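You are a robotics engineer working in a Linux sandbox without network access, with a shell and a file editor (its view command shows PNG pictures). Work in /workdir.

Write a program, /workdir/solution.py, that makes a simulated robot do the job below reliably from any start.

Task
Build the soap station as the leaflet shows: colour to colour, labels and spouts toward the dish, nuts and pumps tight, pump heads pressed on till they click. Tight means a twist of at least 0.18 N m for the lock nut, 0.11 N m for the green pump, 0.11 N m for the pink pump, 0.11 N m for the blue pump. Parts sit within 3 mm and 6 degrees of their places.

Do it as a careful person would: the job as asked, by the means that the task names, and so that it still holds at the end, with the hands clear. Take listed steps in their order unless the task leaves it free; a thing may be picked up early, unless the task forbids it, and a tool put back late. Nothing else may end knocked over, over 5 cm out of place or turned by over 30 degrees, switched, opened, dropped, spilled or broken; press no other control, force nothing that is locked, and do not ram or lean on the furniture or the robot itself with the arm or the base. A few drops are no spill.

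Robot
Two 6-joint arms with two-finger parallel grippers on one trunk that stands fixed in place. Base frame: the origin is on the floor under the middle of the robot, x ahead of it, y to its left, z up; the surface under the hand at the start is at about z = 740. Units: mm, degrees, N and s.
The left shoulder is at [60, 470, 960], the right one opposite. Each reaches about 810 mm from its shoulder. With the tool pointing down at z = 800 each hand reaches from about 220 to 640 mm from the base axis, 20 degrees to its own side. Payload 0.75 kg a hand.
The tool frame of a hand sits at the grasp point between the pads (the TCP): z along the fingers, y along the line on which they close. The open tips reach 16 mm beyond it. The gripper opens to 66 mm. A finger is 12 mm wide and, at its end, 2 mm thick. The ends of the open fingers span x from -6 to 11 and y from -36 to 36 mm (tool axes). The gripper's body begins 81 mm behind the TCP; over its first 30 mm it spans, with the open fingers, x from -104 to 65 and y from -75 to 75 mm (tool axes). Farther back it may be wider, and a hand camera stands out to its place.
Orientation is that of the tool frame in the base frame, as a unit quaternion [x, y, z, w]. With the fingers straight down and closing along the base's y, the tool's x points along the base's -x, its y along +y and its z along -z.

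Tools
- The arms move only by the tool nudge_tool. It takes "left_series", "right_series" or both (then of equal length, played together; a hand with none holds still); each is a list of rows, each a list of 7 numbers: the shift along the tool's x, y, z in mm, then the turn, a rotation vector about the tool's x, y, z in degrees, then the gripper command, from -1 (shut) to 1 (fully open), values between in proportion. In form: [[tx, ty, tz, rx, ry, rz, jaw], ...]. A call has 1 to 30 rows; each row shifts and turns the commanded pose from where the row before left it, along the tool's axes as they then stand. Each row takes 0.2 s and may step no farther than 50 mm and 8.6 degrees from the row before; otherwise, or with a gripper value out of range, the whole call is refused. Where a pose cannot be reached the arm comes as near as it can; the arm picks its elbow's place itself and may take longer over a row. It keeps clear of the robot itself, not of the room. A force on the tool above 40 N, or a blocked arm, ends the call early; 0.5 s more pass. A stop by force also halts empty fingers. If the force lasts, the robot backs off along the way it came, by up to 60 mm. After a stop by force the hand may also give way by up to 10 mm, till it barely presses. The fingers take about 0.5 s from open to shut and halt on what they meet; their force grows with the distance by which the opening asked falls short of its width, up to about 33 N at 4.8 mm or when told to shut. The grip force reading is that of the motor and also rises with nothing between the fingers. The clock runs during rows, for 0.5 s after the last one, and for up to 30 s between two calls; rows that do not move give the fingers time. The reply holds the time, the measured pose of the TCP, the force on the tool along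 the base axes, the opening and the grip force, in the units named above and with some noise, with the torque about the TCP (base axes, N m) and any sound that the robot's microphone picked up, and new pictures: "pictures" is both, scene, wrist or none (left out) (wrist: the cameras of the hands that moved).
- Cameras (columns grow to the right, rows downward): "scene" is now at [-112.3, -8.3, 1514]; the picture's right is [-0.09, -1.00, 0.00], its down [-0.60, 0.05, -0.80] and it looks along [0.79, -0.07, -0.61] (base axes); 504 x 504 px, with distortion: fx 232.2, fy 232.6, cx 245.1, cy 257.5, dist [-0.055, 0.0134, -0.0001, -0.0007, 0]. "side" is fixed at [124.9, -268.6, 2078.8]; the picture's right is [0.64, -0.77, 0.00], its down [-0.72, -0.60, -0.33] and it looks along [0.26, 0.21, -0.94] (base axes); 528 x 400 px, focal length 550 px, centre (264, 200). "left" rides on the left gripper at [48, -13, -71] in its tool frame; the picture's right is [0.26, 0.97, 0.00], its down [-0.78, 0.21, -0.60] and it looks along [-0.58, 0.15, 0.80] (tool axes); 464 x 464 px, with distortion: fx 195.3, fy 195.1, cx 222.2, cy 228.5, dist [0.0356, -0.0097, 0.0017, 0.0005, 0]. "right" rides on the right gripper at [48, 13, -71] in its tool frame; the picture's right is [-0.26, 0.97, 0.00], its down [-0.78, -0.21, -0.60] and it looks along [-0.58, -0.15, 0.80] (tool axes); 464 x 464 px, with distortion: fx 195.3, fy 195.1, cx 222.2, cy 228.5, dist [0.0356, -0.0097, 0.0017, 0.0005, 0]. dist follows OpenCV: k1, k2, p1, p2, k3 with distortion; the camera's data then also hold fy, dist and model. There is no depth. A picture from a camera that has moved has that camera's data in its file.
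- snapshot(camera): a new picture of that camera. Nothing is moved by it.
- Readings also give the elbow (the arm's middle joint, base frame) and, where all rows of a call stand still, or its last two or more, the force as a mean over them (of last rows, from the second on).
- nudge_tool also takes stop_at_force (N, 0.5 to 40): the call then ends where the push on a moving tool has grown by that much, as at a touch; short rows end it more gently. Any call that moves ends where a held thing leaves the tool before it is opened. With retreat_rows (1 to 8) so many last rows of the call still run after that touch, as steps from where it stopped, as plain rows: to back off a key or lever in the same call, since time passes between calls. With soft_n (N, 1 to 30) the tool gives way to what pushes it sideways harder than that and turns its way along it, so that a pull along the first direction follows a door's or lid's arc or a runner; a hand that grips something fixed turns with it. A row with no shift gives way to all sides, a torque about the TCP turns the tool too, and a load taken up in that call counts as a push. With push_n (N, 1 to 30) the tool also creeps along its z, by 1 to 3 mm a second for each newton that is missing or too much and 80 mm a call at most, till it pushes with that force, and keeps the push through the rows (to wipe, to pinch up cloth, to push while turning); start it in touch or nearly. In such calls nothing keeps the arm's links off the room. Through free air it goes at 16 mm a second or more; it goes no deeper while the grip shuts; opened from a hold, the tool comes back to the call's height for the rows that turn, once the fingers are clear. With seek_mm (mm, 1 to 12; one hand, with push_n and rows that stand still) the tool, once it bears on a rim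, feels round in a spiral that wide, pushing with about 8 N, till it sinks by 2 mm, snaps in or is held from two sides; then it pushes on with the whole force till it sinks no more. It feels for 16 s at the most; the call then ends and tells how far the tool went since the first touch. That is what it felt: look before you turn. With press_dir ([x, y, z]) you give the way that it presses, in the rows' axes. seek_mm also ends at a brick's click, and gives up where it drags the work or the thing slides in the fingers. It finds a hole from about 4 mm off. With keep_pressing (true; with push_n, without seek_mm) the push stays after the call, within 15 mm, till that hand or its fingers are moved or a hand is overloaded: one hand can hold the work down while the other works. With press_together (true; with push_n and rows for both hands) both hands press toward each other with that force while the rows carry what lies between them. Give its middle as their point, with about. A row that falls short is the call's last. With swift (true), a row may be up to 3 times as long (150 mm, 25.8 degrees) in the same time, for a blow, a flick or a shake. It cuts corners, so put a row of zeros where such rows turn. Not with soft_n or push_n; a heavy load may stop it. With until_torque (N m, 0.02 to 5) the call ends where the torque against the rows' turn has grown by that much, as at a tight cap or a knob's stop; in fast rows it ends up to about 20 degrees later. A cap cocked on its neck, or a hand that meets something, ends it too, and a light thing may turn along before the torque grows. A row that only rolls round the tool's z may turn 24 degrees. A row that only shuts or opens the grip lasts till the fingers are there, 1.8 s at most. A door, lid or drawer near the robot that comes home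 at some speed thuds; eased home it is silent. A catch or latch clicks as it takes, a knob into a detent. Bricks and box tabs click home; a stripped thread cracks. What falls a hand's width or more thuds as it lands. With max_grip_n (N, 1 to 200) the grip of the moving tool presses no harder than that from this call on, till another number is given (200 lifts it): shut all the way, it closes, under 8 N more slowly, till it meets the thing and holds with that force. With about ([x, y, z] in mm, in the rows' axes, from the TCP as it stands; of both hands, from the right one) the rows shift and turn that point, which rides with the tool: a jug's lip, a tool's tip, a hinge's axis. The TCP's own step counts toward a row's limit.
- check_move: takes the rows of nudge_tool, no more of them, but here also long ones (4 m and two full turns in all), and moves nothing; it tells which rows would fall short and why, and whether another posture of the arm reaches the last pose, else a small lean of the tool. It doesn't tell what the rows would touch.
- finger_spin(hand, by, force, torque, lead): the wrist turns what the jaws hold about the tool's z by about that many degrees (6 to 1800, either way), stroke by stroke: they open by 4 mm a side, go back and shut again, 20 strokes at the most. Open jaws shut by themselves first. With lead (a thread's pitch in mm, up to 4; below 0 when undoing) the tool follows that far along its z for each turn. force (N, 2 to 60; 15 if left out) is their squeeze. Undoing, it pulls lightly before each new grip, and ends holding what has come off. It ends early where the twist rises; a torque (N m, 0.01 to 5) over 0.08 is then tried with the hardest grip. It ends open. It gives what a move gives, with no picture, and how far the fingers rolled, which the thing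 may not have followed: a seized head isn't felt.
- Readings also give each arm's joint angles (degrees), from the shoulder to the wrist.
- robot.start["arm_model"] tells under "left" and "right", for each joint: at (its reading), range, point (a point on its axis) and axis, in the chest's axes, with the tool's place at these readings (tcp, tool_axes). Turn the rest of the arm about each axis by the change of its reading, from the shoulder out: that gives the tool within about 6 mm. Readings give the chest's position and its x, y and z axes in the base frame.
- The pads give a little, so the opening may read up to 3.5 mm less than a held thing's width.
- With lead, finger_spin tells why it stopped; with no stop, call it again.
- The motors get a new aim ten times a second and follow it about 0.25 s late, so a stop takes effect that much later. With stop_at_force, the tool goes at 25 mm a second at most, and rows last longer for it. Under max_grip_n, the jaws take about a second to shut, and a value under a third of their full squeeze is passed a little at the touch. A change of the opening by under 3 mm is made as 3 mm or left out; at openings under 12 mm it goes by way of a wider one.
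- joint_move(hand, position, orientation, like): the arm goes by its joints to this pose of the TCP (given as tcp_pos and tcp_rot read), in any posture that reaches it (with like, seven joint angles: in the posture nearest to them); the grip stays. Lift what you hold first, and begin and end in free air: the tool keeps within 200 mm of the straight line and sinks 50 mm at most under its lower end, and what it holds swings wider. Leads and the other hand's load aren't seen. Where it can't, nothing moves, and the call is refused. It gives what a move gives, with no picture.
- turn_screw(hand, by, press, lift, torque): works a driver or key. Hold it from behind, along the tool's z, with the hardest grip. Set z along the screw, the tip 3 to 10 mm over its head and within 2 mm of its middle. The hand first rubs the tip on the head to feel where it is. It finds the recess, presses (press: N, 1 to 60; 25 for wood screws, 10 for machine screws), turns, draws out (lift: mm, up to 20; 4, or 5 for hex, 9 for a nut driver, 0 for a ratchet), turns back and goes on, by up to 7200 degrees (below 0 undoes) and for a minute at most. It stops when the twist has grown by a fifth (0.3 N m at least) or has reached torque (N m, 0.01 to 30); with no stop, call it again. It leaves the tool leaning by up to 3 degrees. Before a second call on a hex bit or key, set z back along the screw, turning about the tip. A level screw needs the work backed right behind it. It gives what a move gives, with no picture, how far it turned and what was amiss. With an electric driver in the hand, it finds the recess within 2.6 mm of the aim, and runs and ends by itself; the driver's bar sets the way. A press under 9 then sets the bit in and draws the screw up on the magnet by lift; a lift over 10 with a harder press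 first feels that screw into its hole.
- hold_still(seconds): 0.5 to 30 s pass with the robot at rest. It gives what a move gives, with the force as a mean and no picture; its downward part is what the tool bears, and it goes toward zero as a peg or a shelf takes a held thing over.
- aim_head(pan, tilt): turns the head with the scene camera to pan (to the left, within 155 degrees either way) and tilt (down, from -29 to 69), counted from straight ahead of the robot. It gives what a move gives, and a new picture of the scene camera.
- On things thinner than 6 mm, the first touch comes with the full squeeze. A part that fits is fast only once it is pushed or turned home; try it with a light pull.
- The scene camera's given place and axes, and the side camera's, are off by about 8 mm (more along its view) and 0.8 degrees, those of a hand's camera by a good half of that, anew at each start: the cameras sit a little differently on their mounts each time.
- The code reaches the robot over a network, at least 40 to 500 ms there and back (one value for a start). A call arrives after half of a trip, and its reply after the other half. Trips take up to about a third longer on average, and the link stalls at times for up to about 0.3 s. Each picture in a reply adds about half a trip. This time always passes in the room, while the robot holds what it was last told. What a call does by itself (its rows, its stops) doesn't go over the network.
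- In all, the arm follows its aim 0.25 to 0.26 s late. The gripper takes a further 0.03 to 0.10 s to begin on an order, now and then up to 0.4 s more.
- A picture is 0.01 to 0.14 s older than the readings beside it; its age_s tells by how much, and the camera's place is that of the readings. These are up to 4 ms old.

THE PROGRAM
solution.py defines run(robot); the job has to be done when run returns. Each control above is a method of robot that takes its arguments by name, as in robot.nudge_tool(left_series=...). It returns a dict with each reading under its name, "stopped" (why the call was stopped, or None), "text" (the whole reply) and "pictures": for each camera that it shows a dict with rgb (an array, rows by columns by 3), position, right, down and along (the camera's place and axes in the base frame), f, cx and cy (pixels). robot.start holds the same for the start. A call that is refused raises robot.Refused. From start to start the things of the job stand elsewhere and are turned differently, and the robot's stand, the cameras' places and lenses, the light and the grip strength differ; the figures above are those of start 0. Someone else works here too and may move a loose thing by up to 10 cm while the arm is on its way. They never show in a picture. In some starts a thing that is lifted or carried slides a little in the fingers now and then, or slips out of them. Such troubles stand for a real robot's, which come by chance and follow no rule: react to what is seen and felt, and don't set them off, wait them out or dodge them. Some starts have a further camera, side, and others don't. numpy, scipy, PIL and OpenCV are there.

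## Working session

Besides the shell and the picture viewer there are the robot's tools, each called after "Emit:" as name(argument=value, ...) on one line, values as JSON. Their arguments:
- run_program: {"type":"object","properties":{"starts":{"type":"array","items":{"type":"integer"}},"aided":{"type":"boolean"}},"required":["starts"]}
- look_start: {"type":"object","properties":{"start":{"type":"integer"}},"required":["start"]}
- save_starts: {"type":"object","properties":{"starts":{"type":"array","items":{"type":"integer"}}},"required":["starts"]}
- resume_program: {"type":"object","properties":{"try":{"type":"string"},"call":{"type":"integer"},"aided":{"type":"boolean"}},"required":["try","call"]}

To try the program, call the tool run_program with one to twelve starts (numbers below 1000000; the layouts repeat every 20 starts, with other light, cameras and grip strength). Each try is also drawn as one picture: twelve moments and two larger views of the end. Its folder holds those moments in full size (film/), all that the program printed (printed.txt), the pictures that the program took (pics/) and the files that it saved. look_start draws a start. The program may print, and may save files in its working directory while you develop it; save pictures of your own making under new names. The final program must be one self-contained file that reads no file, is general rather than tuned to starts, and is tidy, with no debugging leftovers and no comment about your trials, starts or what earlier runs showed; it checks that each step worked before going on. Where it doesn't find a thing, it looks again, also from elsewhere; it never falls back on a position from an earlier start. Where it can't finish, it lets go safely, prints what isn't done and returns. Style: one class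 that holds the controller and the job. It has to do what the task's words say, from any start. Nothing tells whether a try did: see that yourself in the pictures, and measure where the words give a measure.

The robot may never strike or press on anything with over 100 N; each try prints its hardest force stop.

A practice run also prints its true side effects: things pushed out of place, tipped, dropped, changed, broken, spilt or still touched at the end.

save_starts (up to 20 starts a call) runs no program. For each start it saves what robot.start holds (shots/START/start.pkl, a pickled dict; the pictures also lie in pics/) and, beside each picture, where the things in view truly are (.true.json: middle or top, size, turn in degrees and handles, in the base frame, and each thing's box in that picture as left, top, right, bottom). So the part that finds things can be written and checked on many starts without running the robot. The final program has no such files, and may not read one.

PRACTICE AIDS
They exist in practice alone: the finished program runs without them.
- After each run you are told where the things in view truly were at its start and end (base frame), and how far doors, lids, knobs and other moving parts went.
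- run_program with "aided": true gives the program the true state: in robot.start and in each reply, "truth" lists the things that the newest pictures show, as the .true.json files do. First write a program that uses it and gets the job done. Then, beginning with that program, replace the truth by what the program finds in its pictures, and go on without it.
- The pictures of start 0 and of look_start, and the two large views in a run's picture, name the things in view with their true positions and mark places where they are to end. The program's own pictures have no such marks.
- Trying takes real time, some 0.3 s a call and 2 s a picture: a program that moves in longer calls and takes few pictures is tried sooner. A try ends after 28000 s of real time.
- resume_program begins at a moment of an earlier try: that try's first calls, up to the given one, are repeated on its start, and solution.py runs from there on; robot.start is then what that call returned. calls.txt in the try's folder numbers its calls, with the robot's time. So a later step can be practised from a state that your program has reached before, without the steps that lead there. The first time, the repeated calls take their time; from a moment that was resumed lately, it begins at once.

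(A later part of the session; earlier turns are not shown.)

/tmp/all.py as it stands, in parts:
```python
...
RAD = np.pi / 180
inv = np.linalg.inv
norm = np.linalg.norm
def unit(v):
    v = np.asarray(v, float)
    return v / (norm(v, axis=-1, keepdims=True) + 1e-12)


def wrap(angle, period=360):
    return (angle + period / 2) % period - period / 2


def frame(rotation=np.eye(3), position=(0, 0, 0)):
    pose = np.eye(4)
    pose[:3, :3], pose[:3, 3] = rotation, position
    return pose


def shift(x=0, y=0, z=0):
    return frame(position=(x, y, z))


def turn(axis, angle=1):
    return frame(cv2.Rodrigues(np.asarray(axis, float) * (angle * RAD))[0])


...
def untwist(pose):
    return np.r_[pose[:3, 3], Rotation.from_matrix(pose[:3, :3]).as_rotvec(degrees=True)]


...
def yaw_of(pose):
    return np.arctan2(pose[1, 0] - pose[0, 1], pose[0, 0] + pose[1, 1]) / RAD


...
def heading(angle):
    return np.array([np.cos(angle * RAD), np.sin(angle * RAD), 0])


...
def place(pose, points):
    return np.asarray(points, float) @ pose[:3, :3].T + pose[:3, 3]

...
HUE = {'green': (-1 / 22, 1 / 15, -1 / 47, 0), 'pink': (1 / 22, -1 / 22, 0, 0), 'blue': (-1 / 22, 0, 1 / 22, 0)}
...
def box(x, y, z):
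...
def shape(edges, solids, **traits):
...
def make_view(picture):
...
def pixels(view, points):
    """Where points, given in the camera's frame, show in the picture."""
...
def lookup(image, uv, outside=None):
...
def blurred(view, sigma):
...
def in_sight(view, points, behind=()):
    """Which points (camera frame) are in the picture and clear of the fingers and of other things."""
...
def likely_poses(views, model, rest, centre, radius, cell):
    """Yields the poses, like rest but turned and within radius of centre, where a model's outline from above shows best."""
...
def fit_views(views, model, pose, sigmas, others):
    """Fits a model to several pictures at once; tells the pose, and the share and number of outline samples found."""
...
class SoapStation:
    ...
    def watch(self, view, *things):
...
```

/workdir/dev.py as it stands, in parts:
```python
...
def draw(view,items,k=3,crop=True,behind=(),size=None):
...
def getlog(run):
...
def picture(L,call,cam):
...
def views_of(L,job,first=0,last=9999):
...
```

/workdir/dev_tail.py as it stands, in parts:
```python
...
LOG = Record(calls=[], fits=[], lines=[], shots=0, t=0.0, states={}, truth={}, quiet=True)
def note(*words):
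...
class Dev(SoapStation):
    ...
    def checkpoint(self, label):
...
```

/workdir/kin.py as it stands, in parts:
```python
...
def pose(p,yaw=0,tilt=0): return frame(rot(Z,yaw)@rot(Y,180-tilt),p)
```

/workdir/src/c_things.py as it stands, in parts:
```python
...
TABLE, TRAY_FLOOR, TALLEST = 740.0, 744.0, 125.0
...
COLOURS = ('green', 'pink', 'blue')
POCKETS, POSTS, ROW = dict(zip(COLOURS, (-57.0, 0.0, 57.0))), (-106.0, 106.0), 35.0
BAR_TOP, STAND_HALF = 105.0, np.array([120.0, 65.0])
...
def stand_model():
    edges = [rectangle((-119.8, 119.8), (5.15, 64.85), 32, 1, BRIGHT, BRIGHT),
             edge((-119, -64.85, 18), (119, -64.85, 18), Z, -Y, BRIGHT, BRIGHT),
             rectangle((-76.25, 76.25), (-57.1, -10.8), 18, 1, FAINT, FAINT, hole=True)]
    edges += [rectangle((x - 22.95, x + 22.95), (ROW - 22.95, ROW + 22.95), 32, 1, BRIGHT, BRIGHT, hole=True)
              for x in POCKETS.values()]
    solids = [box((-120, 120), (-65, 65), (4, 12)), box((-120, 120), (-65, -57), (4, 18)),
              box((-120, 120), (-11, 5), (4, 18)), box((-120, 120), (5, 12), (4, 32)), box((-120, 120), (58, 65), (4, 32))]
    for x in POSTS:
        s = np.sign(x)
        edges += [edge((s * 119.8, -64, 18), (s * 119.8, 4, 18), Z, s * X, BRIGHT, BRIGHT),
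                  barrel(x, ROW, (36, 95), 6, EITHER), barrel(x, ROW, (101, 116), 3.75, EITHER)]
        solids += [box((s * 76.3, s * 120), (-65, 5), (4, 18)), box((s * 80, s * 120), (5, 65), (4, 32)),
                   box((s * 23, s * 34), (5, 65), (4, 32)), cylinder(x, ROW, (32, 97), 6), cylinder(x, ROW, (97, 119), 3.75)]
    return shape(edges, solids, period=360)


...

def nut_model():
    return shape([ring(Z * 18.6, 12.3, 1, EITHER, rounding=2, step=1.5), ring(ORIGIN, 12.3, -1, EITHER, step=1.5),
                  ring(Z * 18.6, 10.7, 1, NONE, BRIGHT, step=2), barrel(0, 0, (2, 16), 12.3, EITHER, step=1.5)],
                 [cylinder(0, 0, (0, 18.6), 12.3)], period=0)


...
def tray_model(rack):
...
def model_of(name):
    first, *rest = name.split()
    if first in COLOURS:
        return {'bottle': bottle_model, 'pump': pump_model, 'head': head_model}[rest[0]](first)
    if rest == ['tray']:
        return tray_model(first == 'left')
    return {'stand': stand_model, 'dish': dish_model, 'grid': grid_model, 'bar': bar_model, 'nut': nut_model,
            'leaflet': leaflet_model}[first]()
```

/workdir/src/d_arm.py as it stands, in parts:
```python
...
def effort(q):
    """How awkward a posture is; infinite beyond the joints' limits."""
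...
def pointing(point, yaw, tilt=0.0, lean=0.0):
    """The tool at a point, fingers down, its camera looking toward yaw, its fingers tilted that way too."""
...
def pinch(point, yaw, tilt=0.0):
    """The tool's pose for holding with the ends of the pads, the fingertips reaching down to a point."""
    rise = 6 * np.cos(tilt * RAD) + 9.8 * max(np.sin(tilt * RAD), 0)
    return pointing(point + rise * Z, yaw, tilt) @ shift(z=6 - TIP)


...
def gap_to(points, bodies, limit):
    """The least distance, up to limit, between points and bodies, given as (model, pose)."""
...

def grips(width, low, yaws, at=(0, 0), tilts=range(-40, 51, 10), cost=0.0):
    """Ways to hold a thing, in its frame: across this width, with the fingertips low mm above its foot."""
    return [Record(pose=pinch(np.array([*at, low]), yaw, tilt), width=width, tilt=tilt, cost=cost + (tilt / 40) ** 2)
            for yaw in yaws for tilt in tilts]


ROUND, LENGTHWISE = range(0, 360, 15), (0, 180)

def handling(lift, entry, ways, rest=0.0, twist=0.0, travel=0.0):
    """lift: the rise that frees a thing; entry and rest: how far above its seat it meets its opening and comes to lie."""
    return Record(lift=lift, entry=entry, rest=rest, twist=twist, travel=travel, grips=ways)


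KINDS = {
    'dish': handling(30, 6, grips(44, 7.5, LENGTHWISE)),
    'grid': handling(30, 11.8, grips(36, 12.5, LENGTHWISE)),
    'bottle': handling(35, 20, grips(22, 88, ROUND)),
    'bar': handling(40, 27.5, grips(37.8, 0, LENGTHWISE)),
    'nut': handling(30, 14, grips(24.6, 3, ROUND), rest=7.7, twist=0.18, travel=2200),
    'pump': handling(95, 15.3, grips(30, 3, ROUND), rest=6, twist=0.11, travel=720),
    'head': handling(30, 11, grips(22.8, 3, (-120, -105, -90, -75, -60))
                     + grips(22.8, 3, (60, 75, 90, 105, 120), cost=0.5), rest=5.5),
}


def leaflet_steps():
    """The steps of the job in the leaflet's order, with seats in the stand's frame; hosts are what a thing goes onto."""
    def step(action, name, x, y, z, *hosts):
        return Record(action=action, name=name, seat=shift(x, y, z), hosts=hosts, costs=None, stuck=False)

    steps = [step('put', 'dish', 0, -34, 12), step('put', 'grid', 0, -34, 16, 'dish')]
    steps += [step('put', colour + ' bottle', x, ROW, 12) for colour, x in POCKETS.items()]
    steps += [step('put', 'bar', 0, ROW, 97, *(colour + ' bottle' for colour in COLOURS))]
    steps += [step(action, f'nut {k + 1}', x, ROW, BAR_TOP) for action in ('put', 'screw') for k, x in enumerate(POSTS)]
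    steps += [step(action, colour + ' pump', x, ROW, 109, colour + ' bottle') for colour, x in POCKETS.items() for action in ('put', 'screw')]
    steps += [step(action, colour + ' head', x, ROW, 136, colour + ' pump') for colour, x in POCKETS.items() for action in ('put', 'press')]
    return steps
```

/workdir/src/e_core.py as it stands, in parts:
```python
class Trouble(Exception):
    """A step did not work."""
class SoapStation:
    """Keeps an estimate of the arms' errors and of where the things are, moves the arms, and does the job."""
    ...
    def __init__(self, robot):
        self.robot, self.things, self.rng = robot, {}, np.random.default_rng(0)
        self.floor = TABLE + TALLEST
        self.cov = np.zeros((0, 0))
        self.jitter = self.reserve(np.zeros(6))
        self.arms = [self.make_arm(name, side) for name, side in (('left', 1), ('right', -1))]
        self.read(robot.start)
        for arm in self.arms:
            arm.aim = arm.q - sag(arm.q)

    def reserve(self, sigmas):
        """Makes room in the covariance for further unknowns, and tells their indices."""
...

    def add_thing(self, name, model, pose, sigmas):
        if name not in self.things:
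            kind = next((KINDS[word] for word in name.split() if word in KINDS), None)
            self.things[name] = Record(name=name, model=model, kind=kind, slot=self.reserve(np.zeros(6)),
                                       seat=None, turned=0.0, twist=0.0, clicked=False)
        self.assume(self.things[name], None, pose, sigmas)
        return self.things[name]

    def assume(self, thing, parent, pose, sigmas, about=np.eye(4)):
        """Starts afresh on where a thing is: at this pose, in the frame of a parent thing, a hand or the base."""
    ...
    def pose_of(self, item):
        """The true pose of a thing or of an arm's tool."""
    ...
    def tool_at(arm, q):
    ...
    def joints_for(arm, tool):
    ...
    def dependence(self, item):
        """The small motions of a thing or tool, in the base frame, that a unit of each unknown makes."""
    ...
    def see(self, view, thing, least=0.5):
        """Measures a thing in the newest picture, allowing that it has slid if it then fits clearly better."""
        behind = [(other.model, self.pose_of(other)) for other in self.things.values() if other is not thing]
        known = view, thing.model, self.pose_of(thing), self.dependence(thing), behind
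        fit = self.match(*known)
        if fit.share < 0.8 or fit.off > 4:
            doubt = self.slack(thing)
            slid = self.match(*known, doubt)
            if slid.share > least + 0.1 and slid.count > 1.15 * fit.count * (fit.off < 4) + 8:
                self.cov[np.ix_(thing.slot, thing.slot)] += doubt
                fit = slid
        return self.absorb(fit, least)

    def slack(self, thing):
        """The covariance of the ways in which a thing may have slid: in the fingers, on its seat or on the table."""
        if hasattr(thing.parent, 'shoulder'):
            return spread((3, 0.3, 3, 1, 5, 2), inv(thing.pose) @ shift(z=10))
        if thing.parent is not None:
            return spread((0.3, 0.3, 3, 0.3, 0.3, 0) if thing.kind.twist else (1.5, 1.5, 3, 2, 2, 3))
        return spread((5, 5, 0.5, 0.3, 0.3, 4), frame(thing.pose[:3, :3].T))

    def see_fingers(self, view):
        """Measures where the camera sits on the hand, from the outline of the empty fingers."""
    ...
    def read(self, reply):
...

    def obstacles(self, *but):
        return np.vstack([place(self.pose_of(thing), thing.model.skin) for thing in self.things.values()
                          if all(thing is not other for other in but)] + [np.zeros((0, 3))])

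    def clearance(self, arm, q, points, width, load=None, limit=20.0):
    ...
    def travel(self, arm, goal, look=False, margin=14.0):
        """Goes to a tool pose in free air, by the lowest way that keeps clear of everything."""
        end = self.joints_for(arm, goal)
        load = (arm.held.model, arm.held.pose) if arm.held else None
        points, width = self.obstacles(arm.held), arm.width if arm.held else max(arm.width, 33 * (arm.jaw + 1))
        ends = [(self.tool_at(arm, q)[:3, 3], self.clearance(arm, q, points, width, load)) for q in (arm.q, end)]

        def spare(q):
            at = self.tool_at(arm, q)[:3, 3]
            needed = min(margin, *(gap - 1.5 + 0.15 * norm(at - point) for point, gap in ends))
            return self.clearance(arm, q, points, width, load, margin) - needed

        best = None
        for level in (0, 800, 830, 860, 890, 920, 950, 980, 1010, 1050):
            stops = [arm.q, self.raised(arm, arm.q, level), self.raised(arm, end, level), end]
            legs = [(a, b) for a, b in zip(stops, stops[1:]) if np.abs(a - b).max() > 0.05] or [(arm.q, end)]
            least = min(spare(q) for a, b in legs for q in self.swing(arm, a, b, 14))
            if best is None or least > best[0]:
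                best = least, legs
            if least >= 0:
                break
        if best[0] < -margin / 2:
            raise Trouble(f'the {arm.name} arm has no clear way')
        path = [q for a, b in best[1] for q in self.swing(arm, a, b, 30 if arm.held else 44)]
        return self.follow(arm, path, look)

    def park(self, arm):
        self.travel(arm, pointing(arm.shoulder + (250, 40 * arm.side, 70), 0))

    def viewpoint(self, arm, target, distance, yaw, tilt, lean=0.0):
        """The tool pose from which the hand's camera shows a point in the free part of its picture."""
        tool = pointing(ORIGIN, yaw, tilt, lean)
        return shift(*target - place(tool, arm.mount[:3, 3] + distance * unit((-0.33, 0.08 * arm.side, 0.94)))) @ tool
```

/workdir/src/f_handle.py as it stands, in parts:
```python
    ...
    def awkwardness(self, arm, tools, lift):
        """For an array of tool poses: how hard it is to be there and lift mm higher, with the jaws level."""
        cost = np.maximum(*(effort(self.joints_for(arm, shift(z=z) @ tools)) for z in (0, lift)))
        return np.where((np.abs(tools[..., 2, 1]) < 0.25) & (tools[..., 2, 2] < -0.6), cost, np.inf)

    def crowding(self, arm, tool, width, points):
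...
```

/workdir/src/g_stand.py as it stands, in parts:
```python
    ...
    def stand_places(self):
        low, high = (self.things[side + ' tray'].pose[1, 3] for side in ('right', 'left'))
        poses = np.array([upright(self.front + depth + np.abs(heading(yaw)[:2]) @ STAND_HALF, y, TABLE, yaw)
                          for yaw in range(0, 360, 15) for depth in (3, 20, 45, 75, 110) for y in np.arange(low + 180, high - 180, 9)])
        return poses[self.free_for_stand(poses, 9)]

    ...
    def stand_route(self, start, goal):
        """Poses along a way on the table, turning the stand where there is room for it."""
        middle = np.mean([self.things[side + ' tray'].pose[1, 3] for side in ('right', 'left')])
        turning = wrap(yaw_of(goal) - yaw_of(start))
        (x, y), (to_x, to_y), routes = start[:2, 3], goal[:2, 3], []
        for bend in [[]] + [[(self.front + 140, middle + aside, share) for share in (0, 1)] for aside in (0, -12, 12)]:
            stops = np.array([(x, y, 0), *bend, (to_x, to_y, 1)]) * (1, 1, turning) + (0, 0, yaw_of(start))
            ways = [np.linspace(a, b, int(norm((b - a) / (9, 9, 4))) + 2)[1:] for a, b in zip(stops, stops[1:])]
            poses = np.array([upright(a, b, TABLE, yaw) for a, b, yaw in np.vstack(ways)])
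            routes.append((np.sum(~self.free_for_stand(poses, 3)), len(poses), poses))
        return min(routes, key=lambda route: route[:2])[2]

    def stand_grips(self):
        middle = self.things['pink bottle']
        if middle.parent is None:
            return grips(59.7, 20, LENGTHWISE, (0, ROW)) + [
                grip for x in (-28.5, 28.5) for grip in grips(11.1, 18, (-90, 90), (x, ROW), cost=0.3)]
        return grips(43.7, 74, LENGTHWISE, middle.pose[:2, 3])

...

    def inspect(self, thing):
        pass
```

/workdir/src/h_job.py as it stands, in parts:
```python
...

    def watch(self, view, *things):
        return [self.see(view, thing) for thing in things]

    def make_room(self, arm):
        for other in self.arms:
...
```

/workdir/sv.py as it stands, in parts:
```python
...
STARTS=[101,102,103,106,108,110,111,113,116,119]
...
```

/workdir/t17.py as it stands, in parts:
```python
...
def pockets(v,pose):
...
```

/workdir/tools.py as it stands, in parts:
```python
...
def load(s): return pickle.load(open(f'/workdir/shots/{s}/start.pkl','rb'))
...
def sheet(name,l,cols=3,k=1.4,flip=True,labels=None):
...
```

View /workdir/v/a.png

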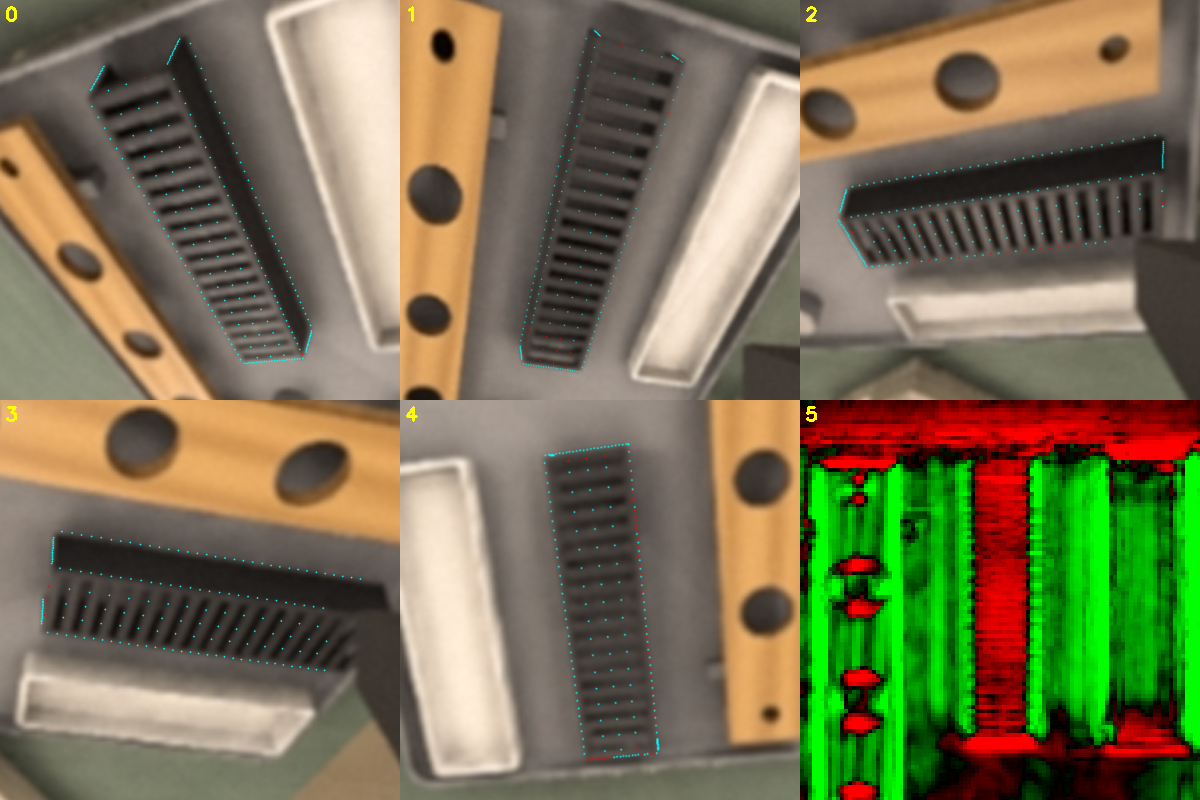

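```bash
cd /workdir && cat > t26.py <<'EOF'
from dev import *
D=pickle.load(open('/tmp/views.pkl','rb'))
def paleness(views,pose,others):
    spots=place(pose,[(x,-22.2,z) for x in np.linspace(-11,11,5) for z in np.linspace(24,60,8)]); seen=[]
    for view in views:
        camera=inv(view.pose); points=place(camera,spots)
        if unit(view.pose[:3,3]-spots[20])@-pose[:3,1]>.15:
            c=lookup(view.rgb,pixels(view,points)[None])[0][in_sight(view,points,[(m,camera@at) for m,at in others])]
            seen+=list(c.min(1)/(c.max(1)+1))
    return np.median(seen) if seen else np.nan,len(seen)
for n,s in D.items():
    V=s.views[:11]; tray=s.est['left tray']; off=shift(*(tray-s.true['left tray'])[:2,3])
    for c in COLOURS:
        name=c+' bottle'; oth=[(model_of(k),off@p) for k,p in s.true.items() if k!=name and k!='leaflet']
        f=fit_views(V[6:],model_of(name),off@s.true[name],(3,3,2,.5,.5,4),oth)
        print(n,'%-6s'%c,'yaw %4d'%yaw_of(f.pose),' '.join('%.2f(%3d)'%paleness(V,f.pose@turn(Z,a),oth) for a in (0,90,180,270)))
EOF
python t26.py
```

```text
101 green  yaw  -89 0.80(140) 0.55(223) 0.68( 40) 0.48( 38)
101 pink   yaw  -94 0.80( 73) 0.57(134) nan(  0) 0.61( 80)
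101 blue   yaw  -89 0.82(116) 0.56( 48) 0.64( 40) 0.52( 65)
102 green  yaw  -89 0.90(149) 0.52(202) nan(  0) 0.55( 57)
102 pink   yaw  176 0.91( 40) 0.61( 82) 0.56( 58) nan(  0)
102 blue   yaw  -89 0.93( 60) 0.43( 92) nan(  0) 0.47(117)
103 green  yaw  -90 0.82(248) 0.54(199) nan(  0) 0.72(145)
103 pink   yaw -175 0.86( 40) 0.53( 93) 0.64( 25) nan(  0)
103 blue   yaw  -90 0.87(127) 0.55( 91) nan(  0) 0.49( 73)
106 green  yaw  -90 0.87(161) 0.53(183) 0.70( 40) 0.65( 64)
106 pink   yaw  -89 0.87(120) 0.56( 48) 0.62( 40) 0.55( 40)
106 blue   yaw  -89 0.90(124) 0.49( 62) 0.59( 40) 0.47( 43)
108 green  yaw  -90 0.77(182) 0.55(280) nan(  0) 0.71( 62)
108 pink   yaw  -90 0.79( 46) 0.53(147) nan(  0) 0.51( 40)
108 blue   yaw -158 0.80( 82) 0.50(170) 0.59( 44) nan(  0)
110 green  yaw  -90 0.85(240) 0.52(240) 0.61(120) 0.57( 40)
110 pink   yaw   85 0.88( 77) 0.56( 40) 0.62(120) 0.56( 87)
110 blue   yaw  -89 0.90(124) 0.45( 81) 0.50( 80) 0.60( 71)
111 green  yaw  -90 0.87(130) 0.52(120) nan(  0) 0.50( 68)
111 pink   yaw  -89 0.92( 42) 0.60( 86) nan(  0) 0.57( 40)
111 blue   yaw  115 nan(  0) 0.58( 77) 0.41( 75) 0.41( 25)
113 green  yaw  -89 0.82(191) 0.54(160) 0.62( 11) 0.53(100)
113 pink   yaw   57 0.83( 40) 0.61( 40) 0.55( 37) 0.60(146)
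113 blue   yaw  -93 0.85(142) 0.60( 57) nan(  0) 0.51( 44)
116 green  yaw  -89 0.82(143) 0.55(262) 0.72( 40) 0.73( 64)
116 pink   yaw  129 0.87( 40) 0.63( 40) 0.59(158) 0.63( 62)
116 blue   yaw  175 0.78( 40) 0.73( 20) 0.37( 64) 0.52( 35)
119 green  yaw  -89 0.89( 91) 0.54(198) 0.59( 40) 0.42( 14)
119 pink   yaw  -90 0.90( 80) 0.62(117) 0.62( 40) 0.60( 80)
119 blue   yaw  171 0.89( 49) 0.39( 76) 0.33( 28) 0.54( 80)
```

```bash
cd /workdir && cat > t27.py <<'EOF'
from dev import *
D=pickle.load(open('/tmp/views.pkl','rb'))
ims=[]
for n,s in D.items():
    V=s.views[:11]; tray=s.est['left tray']; off=shift(*(tray-s.true['left tray'])[:2,3])
    for c in COLOURS:
        name=c+' bottle'; oth=[(model_of(k),off@p) for k,p in s.true.items() if k!=name and k!='leaflet']
        f=fit_views(V[6:],model_of(name),off@s.true[name],(3,3,2,.5,.5,4),oth)
        G=np.array([[(x,-22,z) for x in np.arange(-25,25,.5)] for z in np.arange(90,0,-.5)])
        def vis(v): return in_sight(v,place(inv(v.pose)@f.pose,G[30:150:10,20:80:10].reshape(-1,3)),[(m,inv(v.pose)@at) for m,at in oth]).mean()*(unit(v.pose[:3,3]-place(f.pose,G[90,50]))@-f.pose[:3,1])
        v=max(V,key=vis); ims.append(lookup(v.rgb,pixels(v,place(inv(v.pose)@f.pose,G))).astype('uint8'))
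sheet('a',ims,10,1.3,False,['']*30)
EOF
python t27.py
```

```text
(no output)
```

View /workdir/v/a.png

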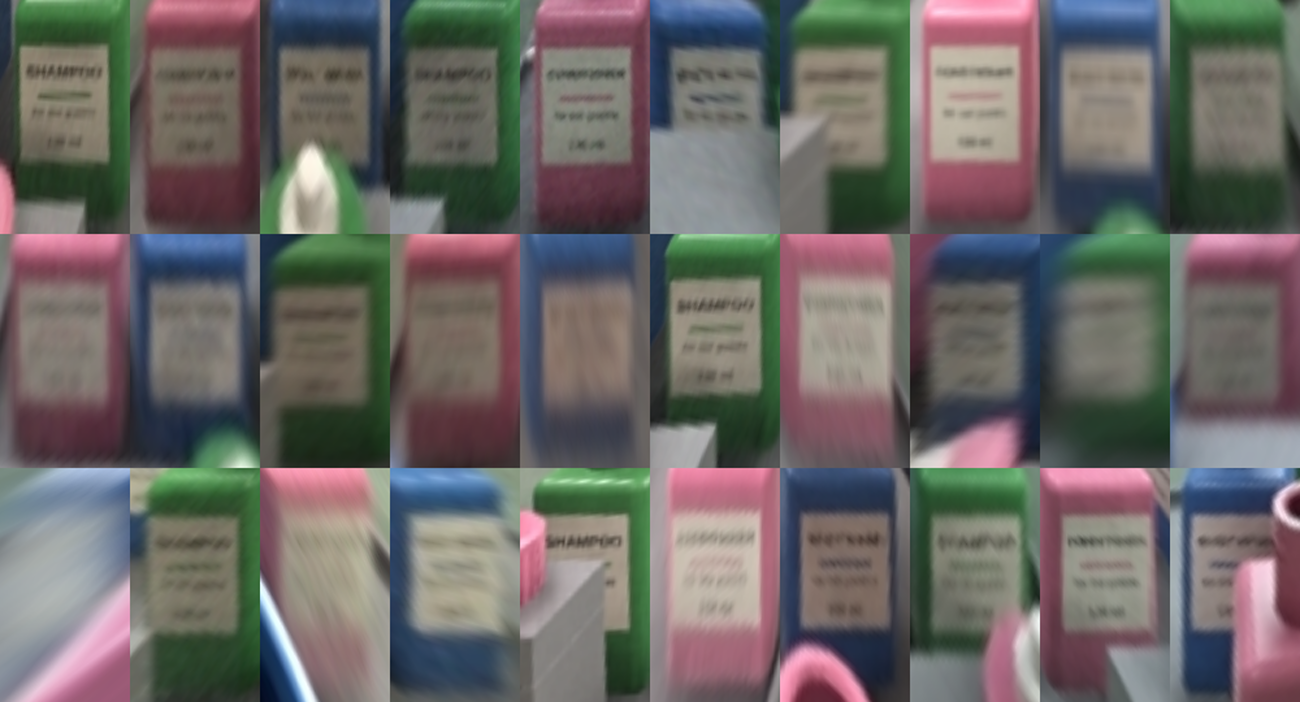

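```bash
cd /workdir && cat >> src/b_xsearch.py <<'EOF'


def label_evidence(views, pose, hue, others):
    """Above zero as far as the views show a label on a bottle's front face, below zero as far as they show none."""
    levels = np.repeat([12, 16, 20, 76, 78, 35, 42, 49, 56, 63], 5)
    spots, evidence = place(pose, np.c_[np.tile(np.linspace(-11, 11, 5), 10), np.full(50, -22.2), levels]), 0.0
    for view in views:
        camera, facing = inv(view.pose), unit(view.pose[:3, 3] - spots[37]) @ -pose[:3, 1]
        clear = in_sight(view, place(camera, spots), [(model, camera @ at) for model, at in others])
        if facing > 0.12 and clear[:25].sum() > 3 and clear[25:].sum() > 6:
            colours = lookup(view.rgb, pixels(view, place(camera, spots))[None])[0]
            tint = colours @ hue[:3] / (colours.mean(1) + 1) * 100
            plain, middle = np.median(tint[:25][clear[:25]]), np.median(tint[25:][clear[25:]])
            if plain > 1:
                evidence += np.clip(1.2 - 2 * middle / plain, -1, 1) * min(facing / 0.3, 1) * min(clear[25:].mean() * 2, 1)
    return evidence
EOF
cat > t26.py <<'EOF'
from dev import *
D=pickle.load(open('/tmp/views.pkl','rb'))
for n,s in D.items():
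    V=s.views[:11]; tray=s.est['left tray']; off=shift(*(tray-s.true['left tray'])[:2,3]); o=[]
    for c in COLOURS:
        name=c+' bottle'; oth=[(model_of(k),off@p) for k,p in s.true.items() if k!=name and k!='leaflet']
        f=fit_views(V[6:],model_of(name),off@s.true[name],(3,3,2,.5,.5,4),oth)
        o.append(' '.join('%5.1f'%label_evidence(V,f.pose@turn(Z,a),HUE[c],oth) for a in (0,90,180,270)))
    print(n,' | '.join(o))
EOF
python t26.py
```

```text
101   4.0  -4.6  -0.7  -2.0 |   1.9  -2.9   0.0  -1.6 |   3.8  -1.4  -0.8  -1.4
102   4.9  -4.5   0.0  -1.7 |   1.0  -2.1  -1.7   0.0 |   2.5  -2.5   0.0  -2.0
103   6.6  -4.2   0.0  -2.8 |   1.0  -2.6  -0.5   0.0 |   2.5  -2.1   0.0  -1.8
106   4.3  -4.2  -0.6  -1.7 |   2.1  -1.0  -0.7  -0.8 |   2.6  -1.5  -0.6  -1.0
108   5.0  -5.8   0.0  -1.6 |   1.3  -3.9   0.0  -0.8 |   0.9  -4.2  -0.7   0.0
110   5.0  -4.9  -2.9  -1.5 |   1.7  -0.8  -2.0  -1.5 |   2.4  -2.7  -1.9  -1.3
111   4.8  -2.4   0.0  -1.8 |   1.0  -2.3   0.0  -0.8 |   0.0  -1.3  -1.6  -0.7
113   4.0  -3.2  -0.5  -2.5 |   0.5  -1.1  -0.8  -3.0 |   4.0  -1.3   0.0  -1.3
116   3.9  -6.1  -0.6  -1.6 |   0.7  -0.6  -3.7  -1.1 |   1.0  -0.3  -1.8  -1.1
119   2.4  -4.0  -1.4  -0.7 |   2.0  -2.3  -0.9  -1.7 |   2.0  -2.1  -1.3  -1.6
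```

```bash
cd /workdir && python - <<'EOF'
def sub(p,a,b,n=1):
    s=open(p).read(); assert s.count(a)>=1,(p,a); s=s.replace(a,b) if n==0 else s.replace(a,b,n); open(p,'w').write(s)
# ---- things
p='src/c_things.py'
sub(p,"POCKETS, POSTS, ROW = dict(zip(COLOURS, (-57.0, 0.0, 57.0))), (-106.0, 106.0), 35.0","POCKETS, POSTS, ROW = (-57.0, 0.0, 57.0), (-106.0, 106.0), 35.0")
sub(p,"POCKETS.values()","POCKETS",0)
sub(p,"return tray_model(first == 'left')","return tray_model(first == 'bottle')")
sub(p,"def nut_model():",'''def supports_model():
    """The blocks under the bar, in its frame."""
    return shape([np.zeros((0, 21))], [box((s * 62, s * 88), (-25, 25), (-12, -2)) for s in (-1, 1)], period=180)


def nut_model():''')
sub(p,"'leaflet': leaflet_model}","'leaflet': leaflet_model, 'supports': supports_model}")
# ---- arm
p='src/d_arm.py'
s=open(p).read(); a=s.index('def grips(')
s=s[:a]+'''def grips(width, low, yaws, at=(0, 0), tilts=range(-40, 51, 10), cost=0.0):
    """Ways to hold a thing, in its frame: across this width, with the fingertips low mm above its foot."""
    return [Record(pose=pinch(np.array([*at, low]), yaw, tilt), width=width, tilt=tilt, cost=cost) for yaw in yaws for tilt in tilts]


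def handling(lift, entry, ways, poses=(), rest=0.0, twist=0.0, travel=0.0):
    """lift: the rise that frees a thing; entry and rest: how far above its seat it meets its opening and comes to lie;
    poses: how it may stand or lie on a floor, apart from upright; twist and travel: what its thread takes."""
    return Record(lift=lift, entry=entry, rest=rest, twist=twist, travel=travel, grips=ways, poses=[np.eye(4), *poses])


def lying(radius):
    return shift(z=radius) @ turn(Y, 90)


ROUND, LENGTHWISE, ANY_TILT = range(0, 360, 15), (0, 180), range(-120, 121, 10)
KINDS = {
    'dish': handling(30, 6, grips(44, 7.5, LENGTHWISE)),
    'grid': handling(30, 11.8, grips(36, 12.5, LENGTHWISE)),
    'bottle': handling(35, 20, grips(22, 88, ROUND, tilts=ANY_TILT), [lying(21.85)]),
    'bar': handling(40, 27.5, grips(37.8, 0, LENGTHWISE), [shift(z=12)]),
    'nut': handling(30, 14, grips(24.6, 3, ROUND, tilts=ANY_TILT), [lying(12.3)], rest=7.7, twist=0.18, travel=2200),
    'pump': handling(95, 15.3, grips(30, 3, ROUND, tilts=ANY_TILT), [shift(z=74), lying(15)], rest=6, twist=0.11, travel=720),
    'head': handling(30, 11, grips(22.8, 3, (-120, -105, -90, -75, -60))
                     + grips(22.8, 3, (60, 75, 90, 105, 120), cost=0.5), rest=5.5),
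}


def kind_of(name):
    return None if name.endswith('tray') else next((KINDS[word] for word in name.split() if word in KINDS), None)


def leaflet_steps(pockets, pumps):
    """The leaflet's panels, each a list of steps, with seats in the stand's frame; hosts are what a thing goes onto.

    pockets tells where each colour goes, pumps in which order the pumps are taken.
    """
    def step(action, name, x, y, z, *hosts):
        return Record(action=action, name=name, seat=shift(x, y, z), hosts=hosts, costs=None, stuck=False, tries=0)

    return [[step('put', 'dish', 0, -34, 12)],
            [step('put', 'grid', 0, -34, 16, 'dish')],
            [step('put', colour + ' bottle', x, ROW, 12) for colour, x in pockets.items()],
            [step('put', 'bar', 0, ROW, 97, *(colour + ' bottle' for colour in pockets))],
            [step(action, f'nut {k + 1}', x, ROW, BAR_TOP) for action in ('put', 'screw') for k, x in enumerate(POSTS)],
            [step(action, colour + ' pump', pockets[colour], ROW, 109, colour + ' bottle') for colour in pumps for action in ('put', 'screw')],
            [step(action, colour + ' head', x, ROW, 136, colour + ' pump') for colour, x in pockets.items() for action in ('put', 'press')]]
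'''
s=s.replace("rise = 6 * np.cos(tilt * RAD) + 9.8","rise = 6 * abs(np.cos(tilt * RAD)) + 9.8")
open(p,'w').write(s)
# ---- core
p='src/e_core.py'
sub(p,'''    def add_thing(self, name, model, pose, sigmas):
        if name not in self.things:
            kind = next((KINDS[word] for word in name.split() if word in KINDS), None)
            self.things[name] = Record(name=name, model=model, kind=kind, slot=self.reserve(np.zeros(6)),
                                       seat=None, turned=0.0, twist=0.0, clicked=False)
        self.assume(self.things[name], None, pose, sigmas)
        return self.things[name]
''','''    def add_thing(self, name, pose, sigmas):
        """Takes a thing to lie loose at this pose, with these deviations along and about the base's axes."""
        slot = self.things[name].slot if name in self.things else self.reserve(np.zeros(6))
        thing = self.things.setdefault(name, Record(name=name, model=model_of(name), kind=kind_of(name), slot=slot))
        thing.seat, thing.turned, thing.twist, thing.clicked = None, 0.0, 0.0, False
        self.assume(thing, None, pose, sigmas, frame(pose[:3, :3].T))
        return thing
''')
sub(p,'''        behind = [(other.model, self.pose_of(other)) for other in self.things.values() if other is not thing]
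        known = view, thing.model, self.pose_of(thing), self.dependence(thing), behind
''','''        known = view, thing.model, self.pose_of(thing), self.dependence(thing), self.bodies(thing)
''')
sub(p,'''    def obstacles(self, *but):
        return np.vstack([place(self.pose_of(thing), thing.model.skin) for thing in self.things.values()
                          if all(thing is not other for other in but)] + [np.zeros((0, 3))])
''','''    def bodies(self, *but):
        return [(thing.model, self.pose_of(thing)) for thing in self.things.values() if all(thing is not other for other in but)]

    def obstacles(self, *but):
        return np.vstack([place(pose, model.skin) for model, pose in self.bodies(*but)] + [np.zeros((0, 3))])
''')
sub(p,"for level in (0, 800, 830, 860, 890, 920, 950, 980, 1010, 1050):","for level in range(770 if arm.held else 890, 1080, 30):")
sub(p,'''        self.travel(arm, pointing(arm.shoulder + (250, 40 * arm.side, 70), 0))
''','''        self.travel(arm, pointing(arm.shoulder + (250, 40 * arm.side, 70), 0))

    def make_room(self, arm):
        for other in self.arms:
            if other is not arm and norm(self.pose_of(other)[:2, 3] - other.shoulder[:2]) > 300:
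                self.park(other)
''')
sub(p,'''    def slack(self, thing):''','''    def watch(self, view, *things):
        return [self.see(view, thing) for thing in things]

    def slack(self, thing):''')
# ---- handle
p='src/f_handle.py'
sub(p,'''        cost = np.maximum(*(effort(self.joints_for(arm, shift(z=z) @ tools)) for z in (0, lift)))
        return np.where((np.abs(tools[..., 2, 1]) < 0.25) & (tools[..., 2, 2] < -0.6), cost, np.inf)
''','''        usable, cost = (np.abs(tools[..., 2, 1]) < 0.25) & (tools[..., 2, 2] < -0.6), np.full(tools.shape[:-2], np.inf)
        tools = tools[usable]
        cost[usable] = np.maximum(*(effort(self.joints_for(arm, shift(z=z) @ tools)) for z in (0, lift))) + 2.1 * (1 + tools[:, 2, 2])
        return cost
''')
p='src/g_stand.py'
sub(p,'''        low, high = (self.things[side + ' tray'].pose[1, 3] for side in ('right', 'left'))
''','''        low, high = sorted(tray.pose[1, 3] for tray in self.trays)
''')
sub(p,"np.mean([self.things[side + ' tray'].pose[1, 3] for side in ('right', 'left')])","np.mean([tray.pose[1, 3] for tray in self.trays])")
sub(p,"self.things['pink bottle']","self.things[list(self.pockets)[1] + ' bottle']")
sub(p,'''
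    def inspect(self, thing):
        pass
''','')
EOF
cat >> src/g_survey.py <<'EOF'

    def nearest_arm(self, point):
        arm = min(self.arms, key=lambda arm: norm(point - arm.shoulder))
        self.make_room(arm)
        return arm

    def posed(self, views):
        """The hands' pictures, each with its camera's pose as it is now estimated."""
        for view in views:
            view.pose = self.tool_at(view.arm, view.q) @ view.arm.mount
        return views

    def locate(self, name, views, centre, radius, cell=2, floors=(TRAY_FLOOR - 1,), tries=4):
        """The best fit of a thing to these pictures, within radius of centre, standing or lying on one of the floors."""
        model, kind, fits = model_of(name), kind_of(name), [Record(share=0.0, count=0)]
        others = self.bodies(self.things.get(name), *(arm.held for arm in self.arms))
        solids = [body for body in others if all(body[0] is not tray.model for tray in self.trays)]
        for floor, pose in itertools.product(floors, kind.poses if kind else [np.eye(4)]):
            seeds = likely_poses(views, model, shift(z=floor) @ pose, centre, radius, cell)
            free = (seed for seed in seeds if gap_to(place(seed, model.skin[::3]), solids if kind else [], 0) > -4)
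            fits += [fit_views(views, model, seed, (1.5 * cell, 1.5 * cell, 2, 0.5, 0.5, 4), others) for seed in itertools.islice(free, tries)]
        best = max(fits, key=lambda fit: fit.share * min(fit.count / (120 / cell), 1))
        best.sigmas = (2, 2, 1, 0.3, 0.3, 2)
        if kind and best.share:
            leaning = fit_views(views, model, best.pose, (3, 3, 4, 6, 6, 4), others)
            if leaning.share > best.share + 0.06 or best.pose[2, 2] < 0.9:
                best, leaning.sigmas = leaning, (2, 2, 2, 2, 2, 2)
        note('locate', name, 'share %.2f n %d' % (best.share, best.count), untwist(best.pose) if best.share else '', 'next %.2f' % sorted(f.share for f in fits)[-2:][0])
        return best

    def search(self, name, centre, views=(), floors=(TRAY_FLOOR - 1,)):
        """Finds a thing in these pictures, else in new ones, taken round centre and then ever farther from it."""
        cell, least = (2, 0.52) if kind_of(name) else (3, 0.55)
        spots = [centre] * (1 + bool(views)) + [centre + 190 * heading(angle) for angle in (90, -90, 180, 0, 135, -135, 45, -45)]
        for spot in spots:
            spot = np.r_[spot[:2], TABLE + 25]
            views = self.posed(views or list(self.look_round(self.nearest_arm(spot), spot, 5, (270, 330))))
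            fit = self.locate(name, views, spot, 170, cell, floors) if views else None
            if fit and fit.share > least and fit.count > 60:
                thing = self.add_thing(name, fit.pose, fit.sigmas)
                if name.endswith('bottle'):
                    self.find_label(thing, views)
                return thing
            views = ()
        raise Trouble(f'the {name} is not to be found')

    def labels(self, bottle, views):
        """For each of a bottle's four faces, how much speaks for its bearing the label."""
        hue, pose = HUE[bottle.name.split()[0]], self.pose_of(bottle)
        return np.array([label_evidence(self.posed(views), pose @ turn(Z, yaw), hue, self.bodies(bottle)) for yaw in range(0, 360, 90)])

    def find_label(self, bottle, views):
        """Turns the estimate of a bottle so that its front is the face with the label."""
        evidence, centre = self.labels(bottle, views), place(self.pose_of(bottle), bottle.model.centre)
        for _ in range(3):
            if np.diff(np.sort(evidence))[-1] < 0.6:
                evidence += self.labels(bottle, list(self.look_round(self.nearest_arm(centre), centre, 3)))
        note('label', bottle.name, evidence)
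        self.assume(bottle, bottle.parent, bottle.pose @ turn(Z, 90 * evidence.argmax()), (2, 2, 1, 0.5, 0.5, 2))

    def inspect(self, thing):
        """Makes sure of where a thing is, and searches for it if it is not where it was."""
        centre, views, seen = place(self.pose_of(thing), thing.model.centre), [], 0
        for view in self.look_round(self.nearest_arm(centre), centre, 5, (220, 300)):
            views.append(view)
            fit = self.see(view, thing, 0.6)
            seen += fit.good
            if seen >= 2 and 2 * seen > len(views):
                return
        self.search(thing.name, centre, views, (TRAY_FLOOR - 1,) if thing.kind else (TABLE,))

    def find_stand(self):
        """Finds the stand, the colours of its pockets and the leaflet with the head's camera."""
        hues = np.array([HUE[colour][:3] for colour in COLOURS])
        for pan, tilt in ((0, 50), (15, 42), (-15, 42), (0, 58), (35, 50), (-35, 50)):
            self.read(self.robot.aim_head(pan=pan, tilt=tilt))
            view = make_view(self.reply['pictures']['scene'])
            stand = self.locate('stand', [view], (480, 8 * pan), 400, 4, (TABLE,), 12)
            if stand.share < 0.55:
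                continue
            spots = place(inv(view.pose) @ stand.pose, [(x, ROW, 25) for x in POCKETS])
            tints = lookup(blurred(view, 1.0), pixels(view, spots)[None])[0] @ hues.T
            order = max(itertools.permutations(range(3)), key=lambda order: tints[range(3), order].sum())
            leaflet = self.locate('leaflet', [view], stand.pose[:2, 3] + (250, 0), 200, 8, (TABLE,))
            if tints[range(3), order].min() > 0.4 and leaflet.share > 0.35:
                self.pockets = {COLOURS[k]: x for k, x in zip(order, POCKETS)}
                self.add_thing('leaflet', leaflet.pose @ shift(x=-25), np.zeros(6))
                return self.add_thing('stand', stand.pose, (12, 12, 0.3, 0.1, 0.1, 1.5))
        raise Trouble('the stand is not to be found')

    def survey(self):
        """Measures the arms' errors on the stand, and finds the trays and the parts."""
        for arm in self.arms:
            self.park(arm)
        stand, sides = self.find_stand(), []
        for arm in self.arms:
            self.make_room(arm)
            views = []
            for aside, count in ((0, 6), (275 * arm.side, 5)):
                spot = stand.pose[:3, 3] + (0, aside, 22)
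                for view in self.look_round(arm, spot, count, (265, 330)):
                    self.see_fingers(view)
                    self.see(view, stand, 0.6)
                    views.append(view)
            sides.append(Record(spot=spot, views=views, near=views[-count:]))
        self.checkpoint('surveyed', sides)
        self.find_parts(sides)

    def find_parts(self, sides):
        everything = self.posed([view for side in sides for view in side.views])
        leaflet = self.things['leaflet']
        fit = self.locate('leaflet', everything[::2], leaflet.pose[:2, 3], 70, 4, (TABLE,))
        if fit.share > 0.5:
            leaflet.pose = fit.pose
        sides.sort(key=lambda side: -self.locate('bottle tray', side.near, side.spot, 120, 3, (TABLE,)).share)
        contents = [f'{colour} {part}' for part in ('bottle', 'head', 'pump') for colour in COLOURS], ['bar', 'dish', 'grid', 'nut 1', 'nut 2']
        for side, name, parts in zip(sides, ('bottle tray', 'parts tray'), contents):
            self.trays.append(self.search(name, side.spot, side.near, (TABLE,)))
            for part in parts:
                self.search(part, self.trays[-1].pose[:3, 3], side.near)
        for colour in COLOURS:
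            self.find_label(self.things[colour + ' bottle'], sides[0].views)
        if self.things['bar'].pose[2, 3] > TRAY_FLOOR + 8:
            self.add_thing('supports', self.things['bar'].pose, np.zeros(6))
        self.floor = TABLE
        self.front = min(place(tray.pose, tray.model.corners)[:, 0].min() for tray in self.trays) - 15
EOF
sed -i 's/self.robot, self.things, self.rng = robot, {}, np.random.default_rng(0)/self.robot, self.things, self.trays, self.rng = robot, {}, [], np.random.default_rng(0)/' src/e_core.py
cat > t28.py <<'EOF'
from dev import *
from sv import STARTS
import sys
class Off(Dev):
    def look_round(self,*a,**k): note('LOOK ROUND'); return []
    def make_room(self,a): pass
    def obstacles(self,*b): return SoapStation.obstacles(self,*b)
for n in (STARTS if len(sys.argv)<2 else map(int,sys.argv[1:])):
    t0=time.process_time(); L=getlog(f'024_start{n}'); LOG.lines=[]
    reply=dict(L.calls[2][2]); reply['pictures']={'scene':picture(L,3,'scene')}
    job=Off(Record(start=L.start,aim_head=lambda **k:reply)); stand=job.find_stand(); V=[]
    for v in views_of(L,job):
        job.see_fingers(v); job.see(v,stand,.6); V.append(v)
    sides=[Record(spot=stand.pose[:3,3]+(0,275*s,22),views=W,near=W[6:]) for s,W in ((1,V[:11]),(-1,V[11:]))]
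    try: job.find_parts(sides)
    except Trouble as e: note(e)
    D=pickle.load(open('/tmp/views.pkl','rb'))[n]; err=[]
    for k,t in job.things.items():
        tr=D.true.get({'bottle tray':'left tray','parts tray':'right tray'}.get(k,k))
        if k[:3]=='nut': tr=min((D.true['nut 1'],D.true['nut 2']),key=lambda x:norm(x-t.pose))
        if tr is not None and t.pose[2,2]>.9:
            e=untwist(inv(D.true['stand'])@tr)[:3]-untwist(inv(stand.pose)@t.pose)[:3]; y=wrap(yaw_of(t.pose)-yaw_of(tr),t.model.period or 1)
            if norm(e)>5 or abs(y)>3: err.append((k,e.round(1),round(y)))
    print(n,job.pockets,'cpu %.1f'%(time.process_time()-t0),err)
    print('   BAD',sum('BAD' in l for l in LOG.lines),[l.split('locate ')[1][:28] for l in LOG.lines if 'locate' in l and ('tray' in l or 'leaf' in l)],[l for l in LOG.lines if 'LOOK' in l or 'found' in l])
    if len(sys.argv)>1: print('\n'.join(LOG.lines))
EOF
python t28.py
```

```text
101 {'green': -57.0, 'pink': 0.0, 'blue': 57.0} cpu 19.2 []
   BAD 0 ['leaflet share 0.66 n 20 [590', 'leaflet share 0.89 n 207 [59', 'bottle tray share 0.77 n 806', 'bottle tray share 0.45 n 461', 'bottle tray share 0.77 n 806', 'parts tray share 0.90 n 325 '] []
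102 {'green': -57.0, 'pink': 0.0, 'blue': 57.0} cpu 19.1 [('parts tray', array([-0.5, -2.9,  4.6]), 0)]
   BAD 0 ['leaflet share 0.64 n 17 [677', 'leaflet share 0.88 n 192 [67', 'bottle tray share 0.77 n 771', 'bottle tray share 0.48 n 480', 'bottle tray share 0.77 n 771', 'parts tray share 0.92 n 325 '] []
103 {'green': -57.0, 'pink': 0.0, 'blue': 57.0} cpu 19.7 []
   BAD 0 ['leaflet share 0.56 n 16 [772', 'leaflet share 0.85 n 241 [74', 'bottle tray share 0.76 n 820', 'bottle tray share 0.42 n 453', 'bottle tray share 0.76 n 820', 'parts tray share 0.92 n 391 '] []
106 {'green': -57.0, 'pink': 0.0, 'blue': 57.0} cpu 19.4 []
   BAD 0 ['leaflet share 0.67 n 20 [676', 'leaflet share 0.89 n 193 [67', 'bottle tray share 0.75 n 892', 'bottle tray share 0.38 n 379', 'bottle tray share 0.75 n 892', 'parts tray share 0.93 n 348 '] []
108 {'green': -57.0, 'pink': 0.0, 'blue': 57.0} cpu 19.9 [('bottle tray', array([-4. , -4.5,  3.5]), 0), ('green bottle', array([-5.7, -1.7,  0. ]), -1), ('pink bottle', array([-6.6, -3.4,  1.2]), 0), ('blue bottle', array([-6.3, -2.7,  0.7]), -2), ('green head', array([-4.2, -3.5,  2.2]), 0), ('pink head', array([-4.9, -4.1,  2.4]), 0), ('blue head', array([-5.2, -5.2,  2.3]), 0), ('green pump', array([-6.2, -3.3,  1.3]), 0), ('pink pump', array([-5.5, -2.9,  0.9]), 0), ('blue pump', array([-6.7, -3.9,  1.7]), 0)]
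   BAD 0 ['leaflet share 0.65 n 18 [786', 'leaflet share 0.78 n 197 [77', 'bottle tray share 0.73 n 740', 'bottle tray share 0.54 n 514', 'bottle tray share 0.73 n 740', 'parts tray share 0.89 n 343 '] []
110 {'green': -57.0, 'pink': 0.0, 'blue': 57.0} cpu 19.5 [('parts tray', array([-0.1,  2.2,  4.8]), 1)]
   BAD 0 ['leaflet share 0.66 n 19 [583', 'leaflet share 0.90 n 227 [57', 'bottle tray share 0.71 n 747', 'bottle tray share 0.45 n 472', 'bottle tray share 0.71 n 747', 'parts tray share 0.94 n 323 '] []
111 {'green': -57.0, 'pink': 0.0, 'blue': 57.0} cpu 18.1 []
   BAD 1 ['leaflet share 0.64 n 18 [763', 'leaflet share 0.91 n 278 [75', 'bottle tray share 0.71 n 750', 'bottle tray share 0.43 n 451', 'bottle tray share 0.71 n 750', 'parts tray share 0.90 n 402 '] []
113 {'green': -57.0, 'pink': 0.0, 'blue': 57.0} cpu 18.6 [('parts tray', array([2.1, 1.4, 5.6]), 0), ('dish', array([-1.6, -8.1, -0.7]), 0)]
   BAD 0 ['leaflet share 0.54 n 18 [627', 'leaflet share 0.72 n 187 [62', 'bottle tray share 0.74 n 735', 'bottle tray share 0.52 n 569', 'bottle tray share 0.74 n 735', 'parts tray share 0.87 n 386 '] []
116 {'green': -57.0, 'pink': 0.0, 'blue': 57.0} cpu 17.9 []
   BAD 0 ['leaflet share 0.70 n 23 [640', 'leaflet share 0.87 n 191 [63', 'bottle tray share 0.78 n 832', 'bottle tray share 0.51 n 455', 'bottle tray share 0.78 n 832', 'parts tray share 0.94 n 406 '] []
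119 {'green': -57.0, 'pink': 0.0, 'blue': 57.0} cpu 17.5 []
   BAD 1 ['leaflet share 0.50 n 13 [610', 'leaflet share 0.91 n 235 [62', 'bottle tray share 0.77 n 756', 'bottle tray share 0.44 n 380', 'bottle tray share 0.77 n 756', 'parts tray share 0.86 n 327 '] []
```

```bash
cd /workdir && cat > t29.py <<'EOF'
import sys; sys.argv=['x','113']
exec(open('t28.py').read().replace("if len(sys.argv)>1: print('\\n'.join(LOG.lines))",""))
V=job.posed(sides[1].near); M=model_of('dish'); oth=job.bodies(job.things['dish'])
for p in itertools.islice(likely_poses(V,M,shift(z=743),job.trays[1].pose[:2,3],170,2),6):
    f=fit_views(V,M,p,(3,3,2,.5,.5,4),oth); print(p[:3,3],untwist(f.pose),f.share,f.count)
print([l for l in LOG.lines if 'dish' in l], D.true['dish'][:3,3])
sheet('a',[draw(v,[(M,inv(v.pose)@job.things['dish'].pose)],5,size=400,behind=[(m,inv(v.pose)@p) for m,p in oth]) for v in V],3,1,False)
EOF
python t29.py
```

```text
113 {'green': -57.0, 'pink': 0.0, 'blue': 57.0} cpu 19.4 [('parts tray', array([2.1, 1.4, 5.6]), 0), ('dish', array([-1.6, -8.1, -0.7]), 0)]
   BAD 0 ['leaflet share 0.54 n 18 [627', 'leaflet share 0.72 n 187 [62', 'bottle tray share 0.74 n 735', 'bottle tray share 0.52 n 569', 'bottle tray share 0.74 n 735', 'parts tray share 0.87 n 386 '] []
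[ 374.5  -246.93  743.  ] [ 375.99 -246.76  747.55    0.25   -0.21    0.42] 0.8818647966136118 343.88395459981643
[ 380.5  -246.93  743.  ] [ 380.82 -246.74  747.82    0.26   -0.25    0.41] 0.7934233729732157 308.2848550105271
[ 390.5  -246.93  743.  ] [ 390.29 -246.64  747.74    0.25   -0.26    0.35] 0.8086964076124588 313.40360567330157
[ 396.5  -246.93  743.  ] [ 395.38 -246.7   748.02    0.23   -0.25    0.35] 0.8042705971085352 312.4552022697295
[ 402.5  -246.93  743.  ] [ 401.22 -246.74  748.32    0.23   -0.16    0.37] 0.7585481398577694 295.72580300780743
[ 368.5  -246.93  743.  ] [ 369.72 -246.88  747.95    0.26   -0.26    0.41] 0.7561504458206854 295.5879628312926
['  0    0.0 locate dish share 0.88 n 343 [ 375.99 -246.76  747.55    0.25   -0.21    0.42] next 0.81'] [ 376. -250.  744.]
```

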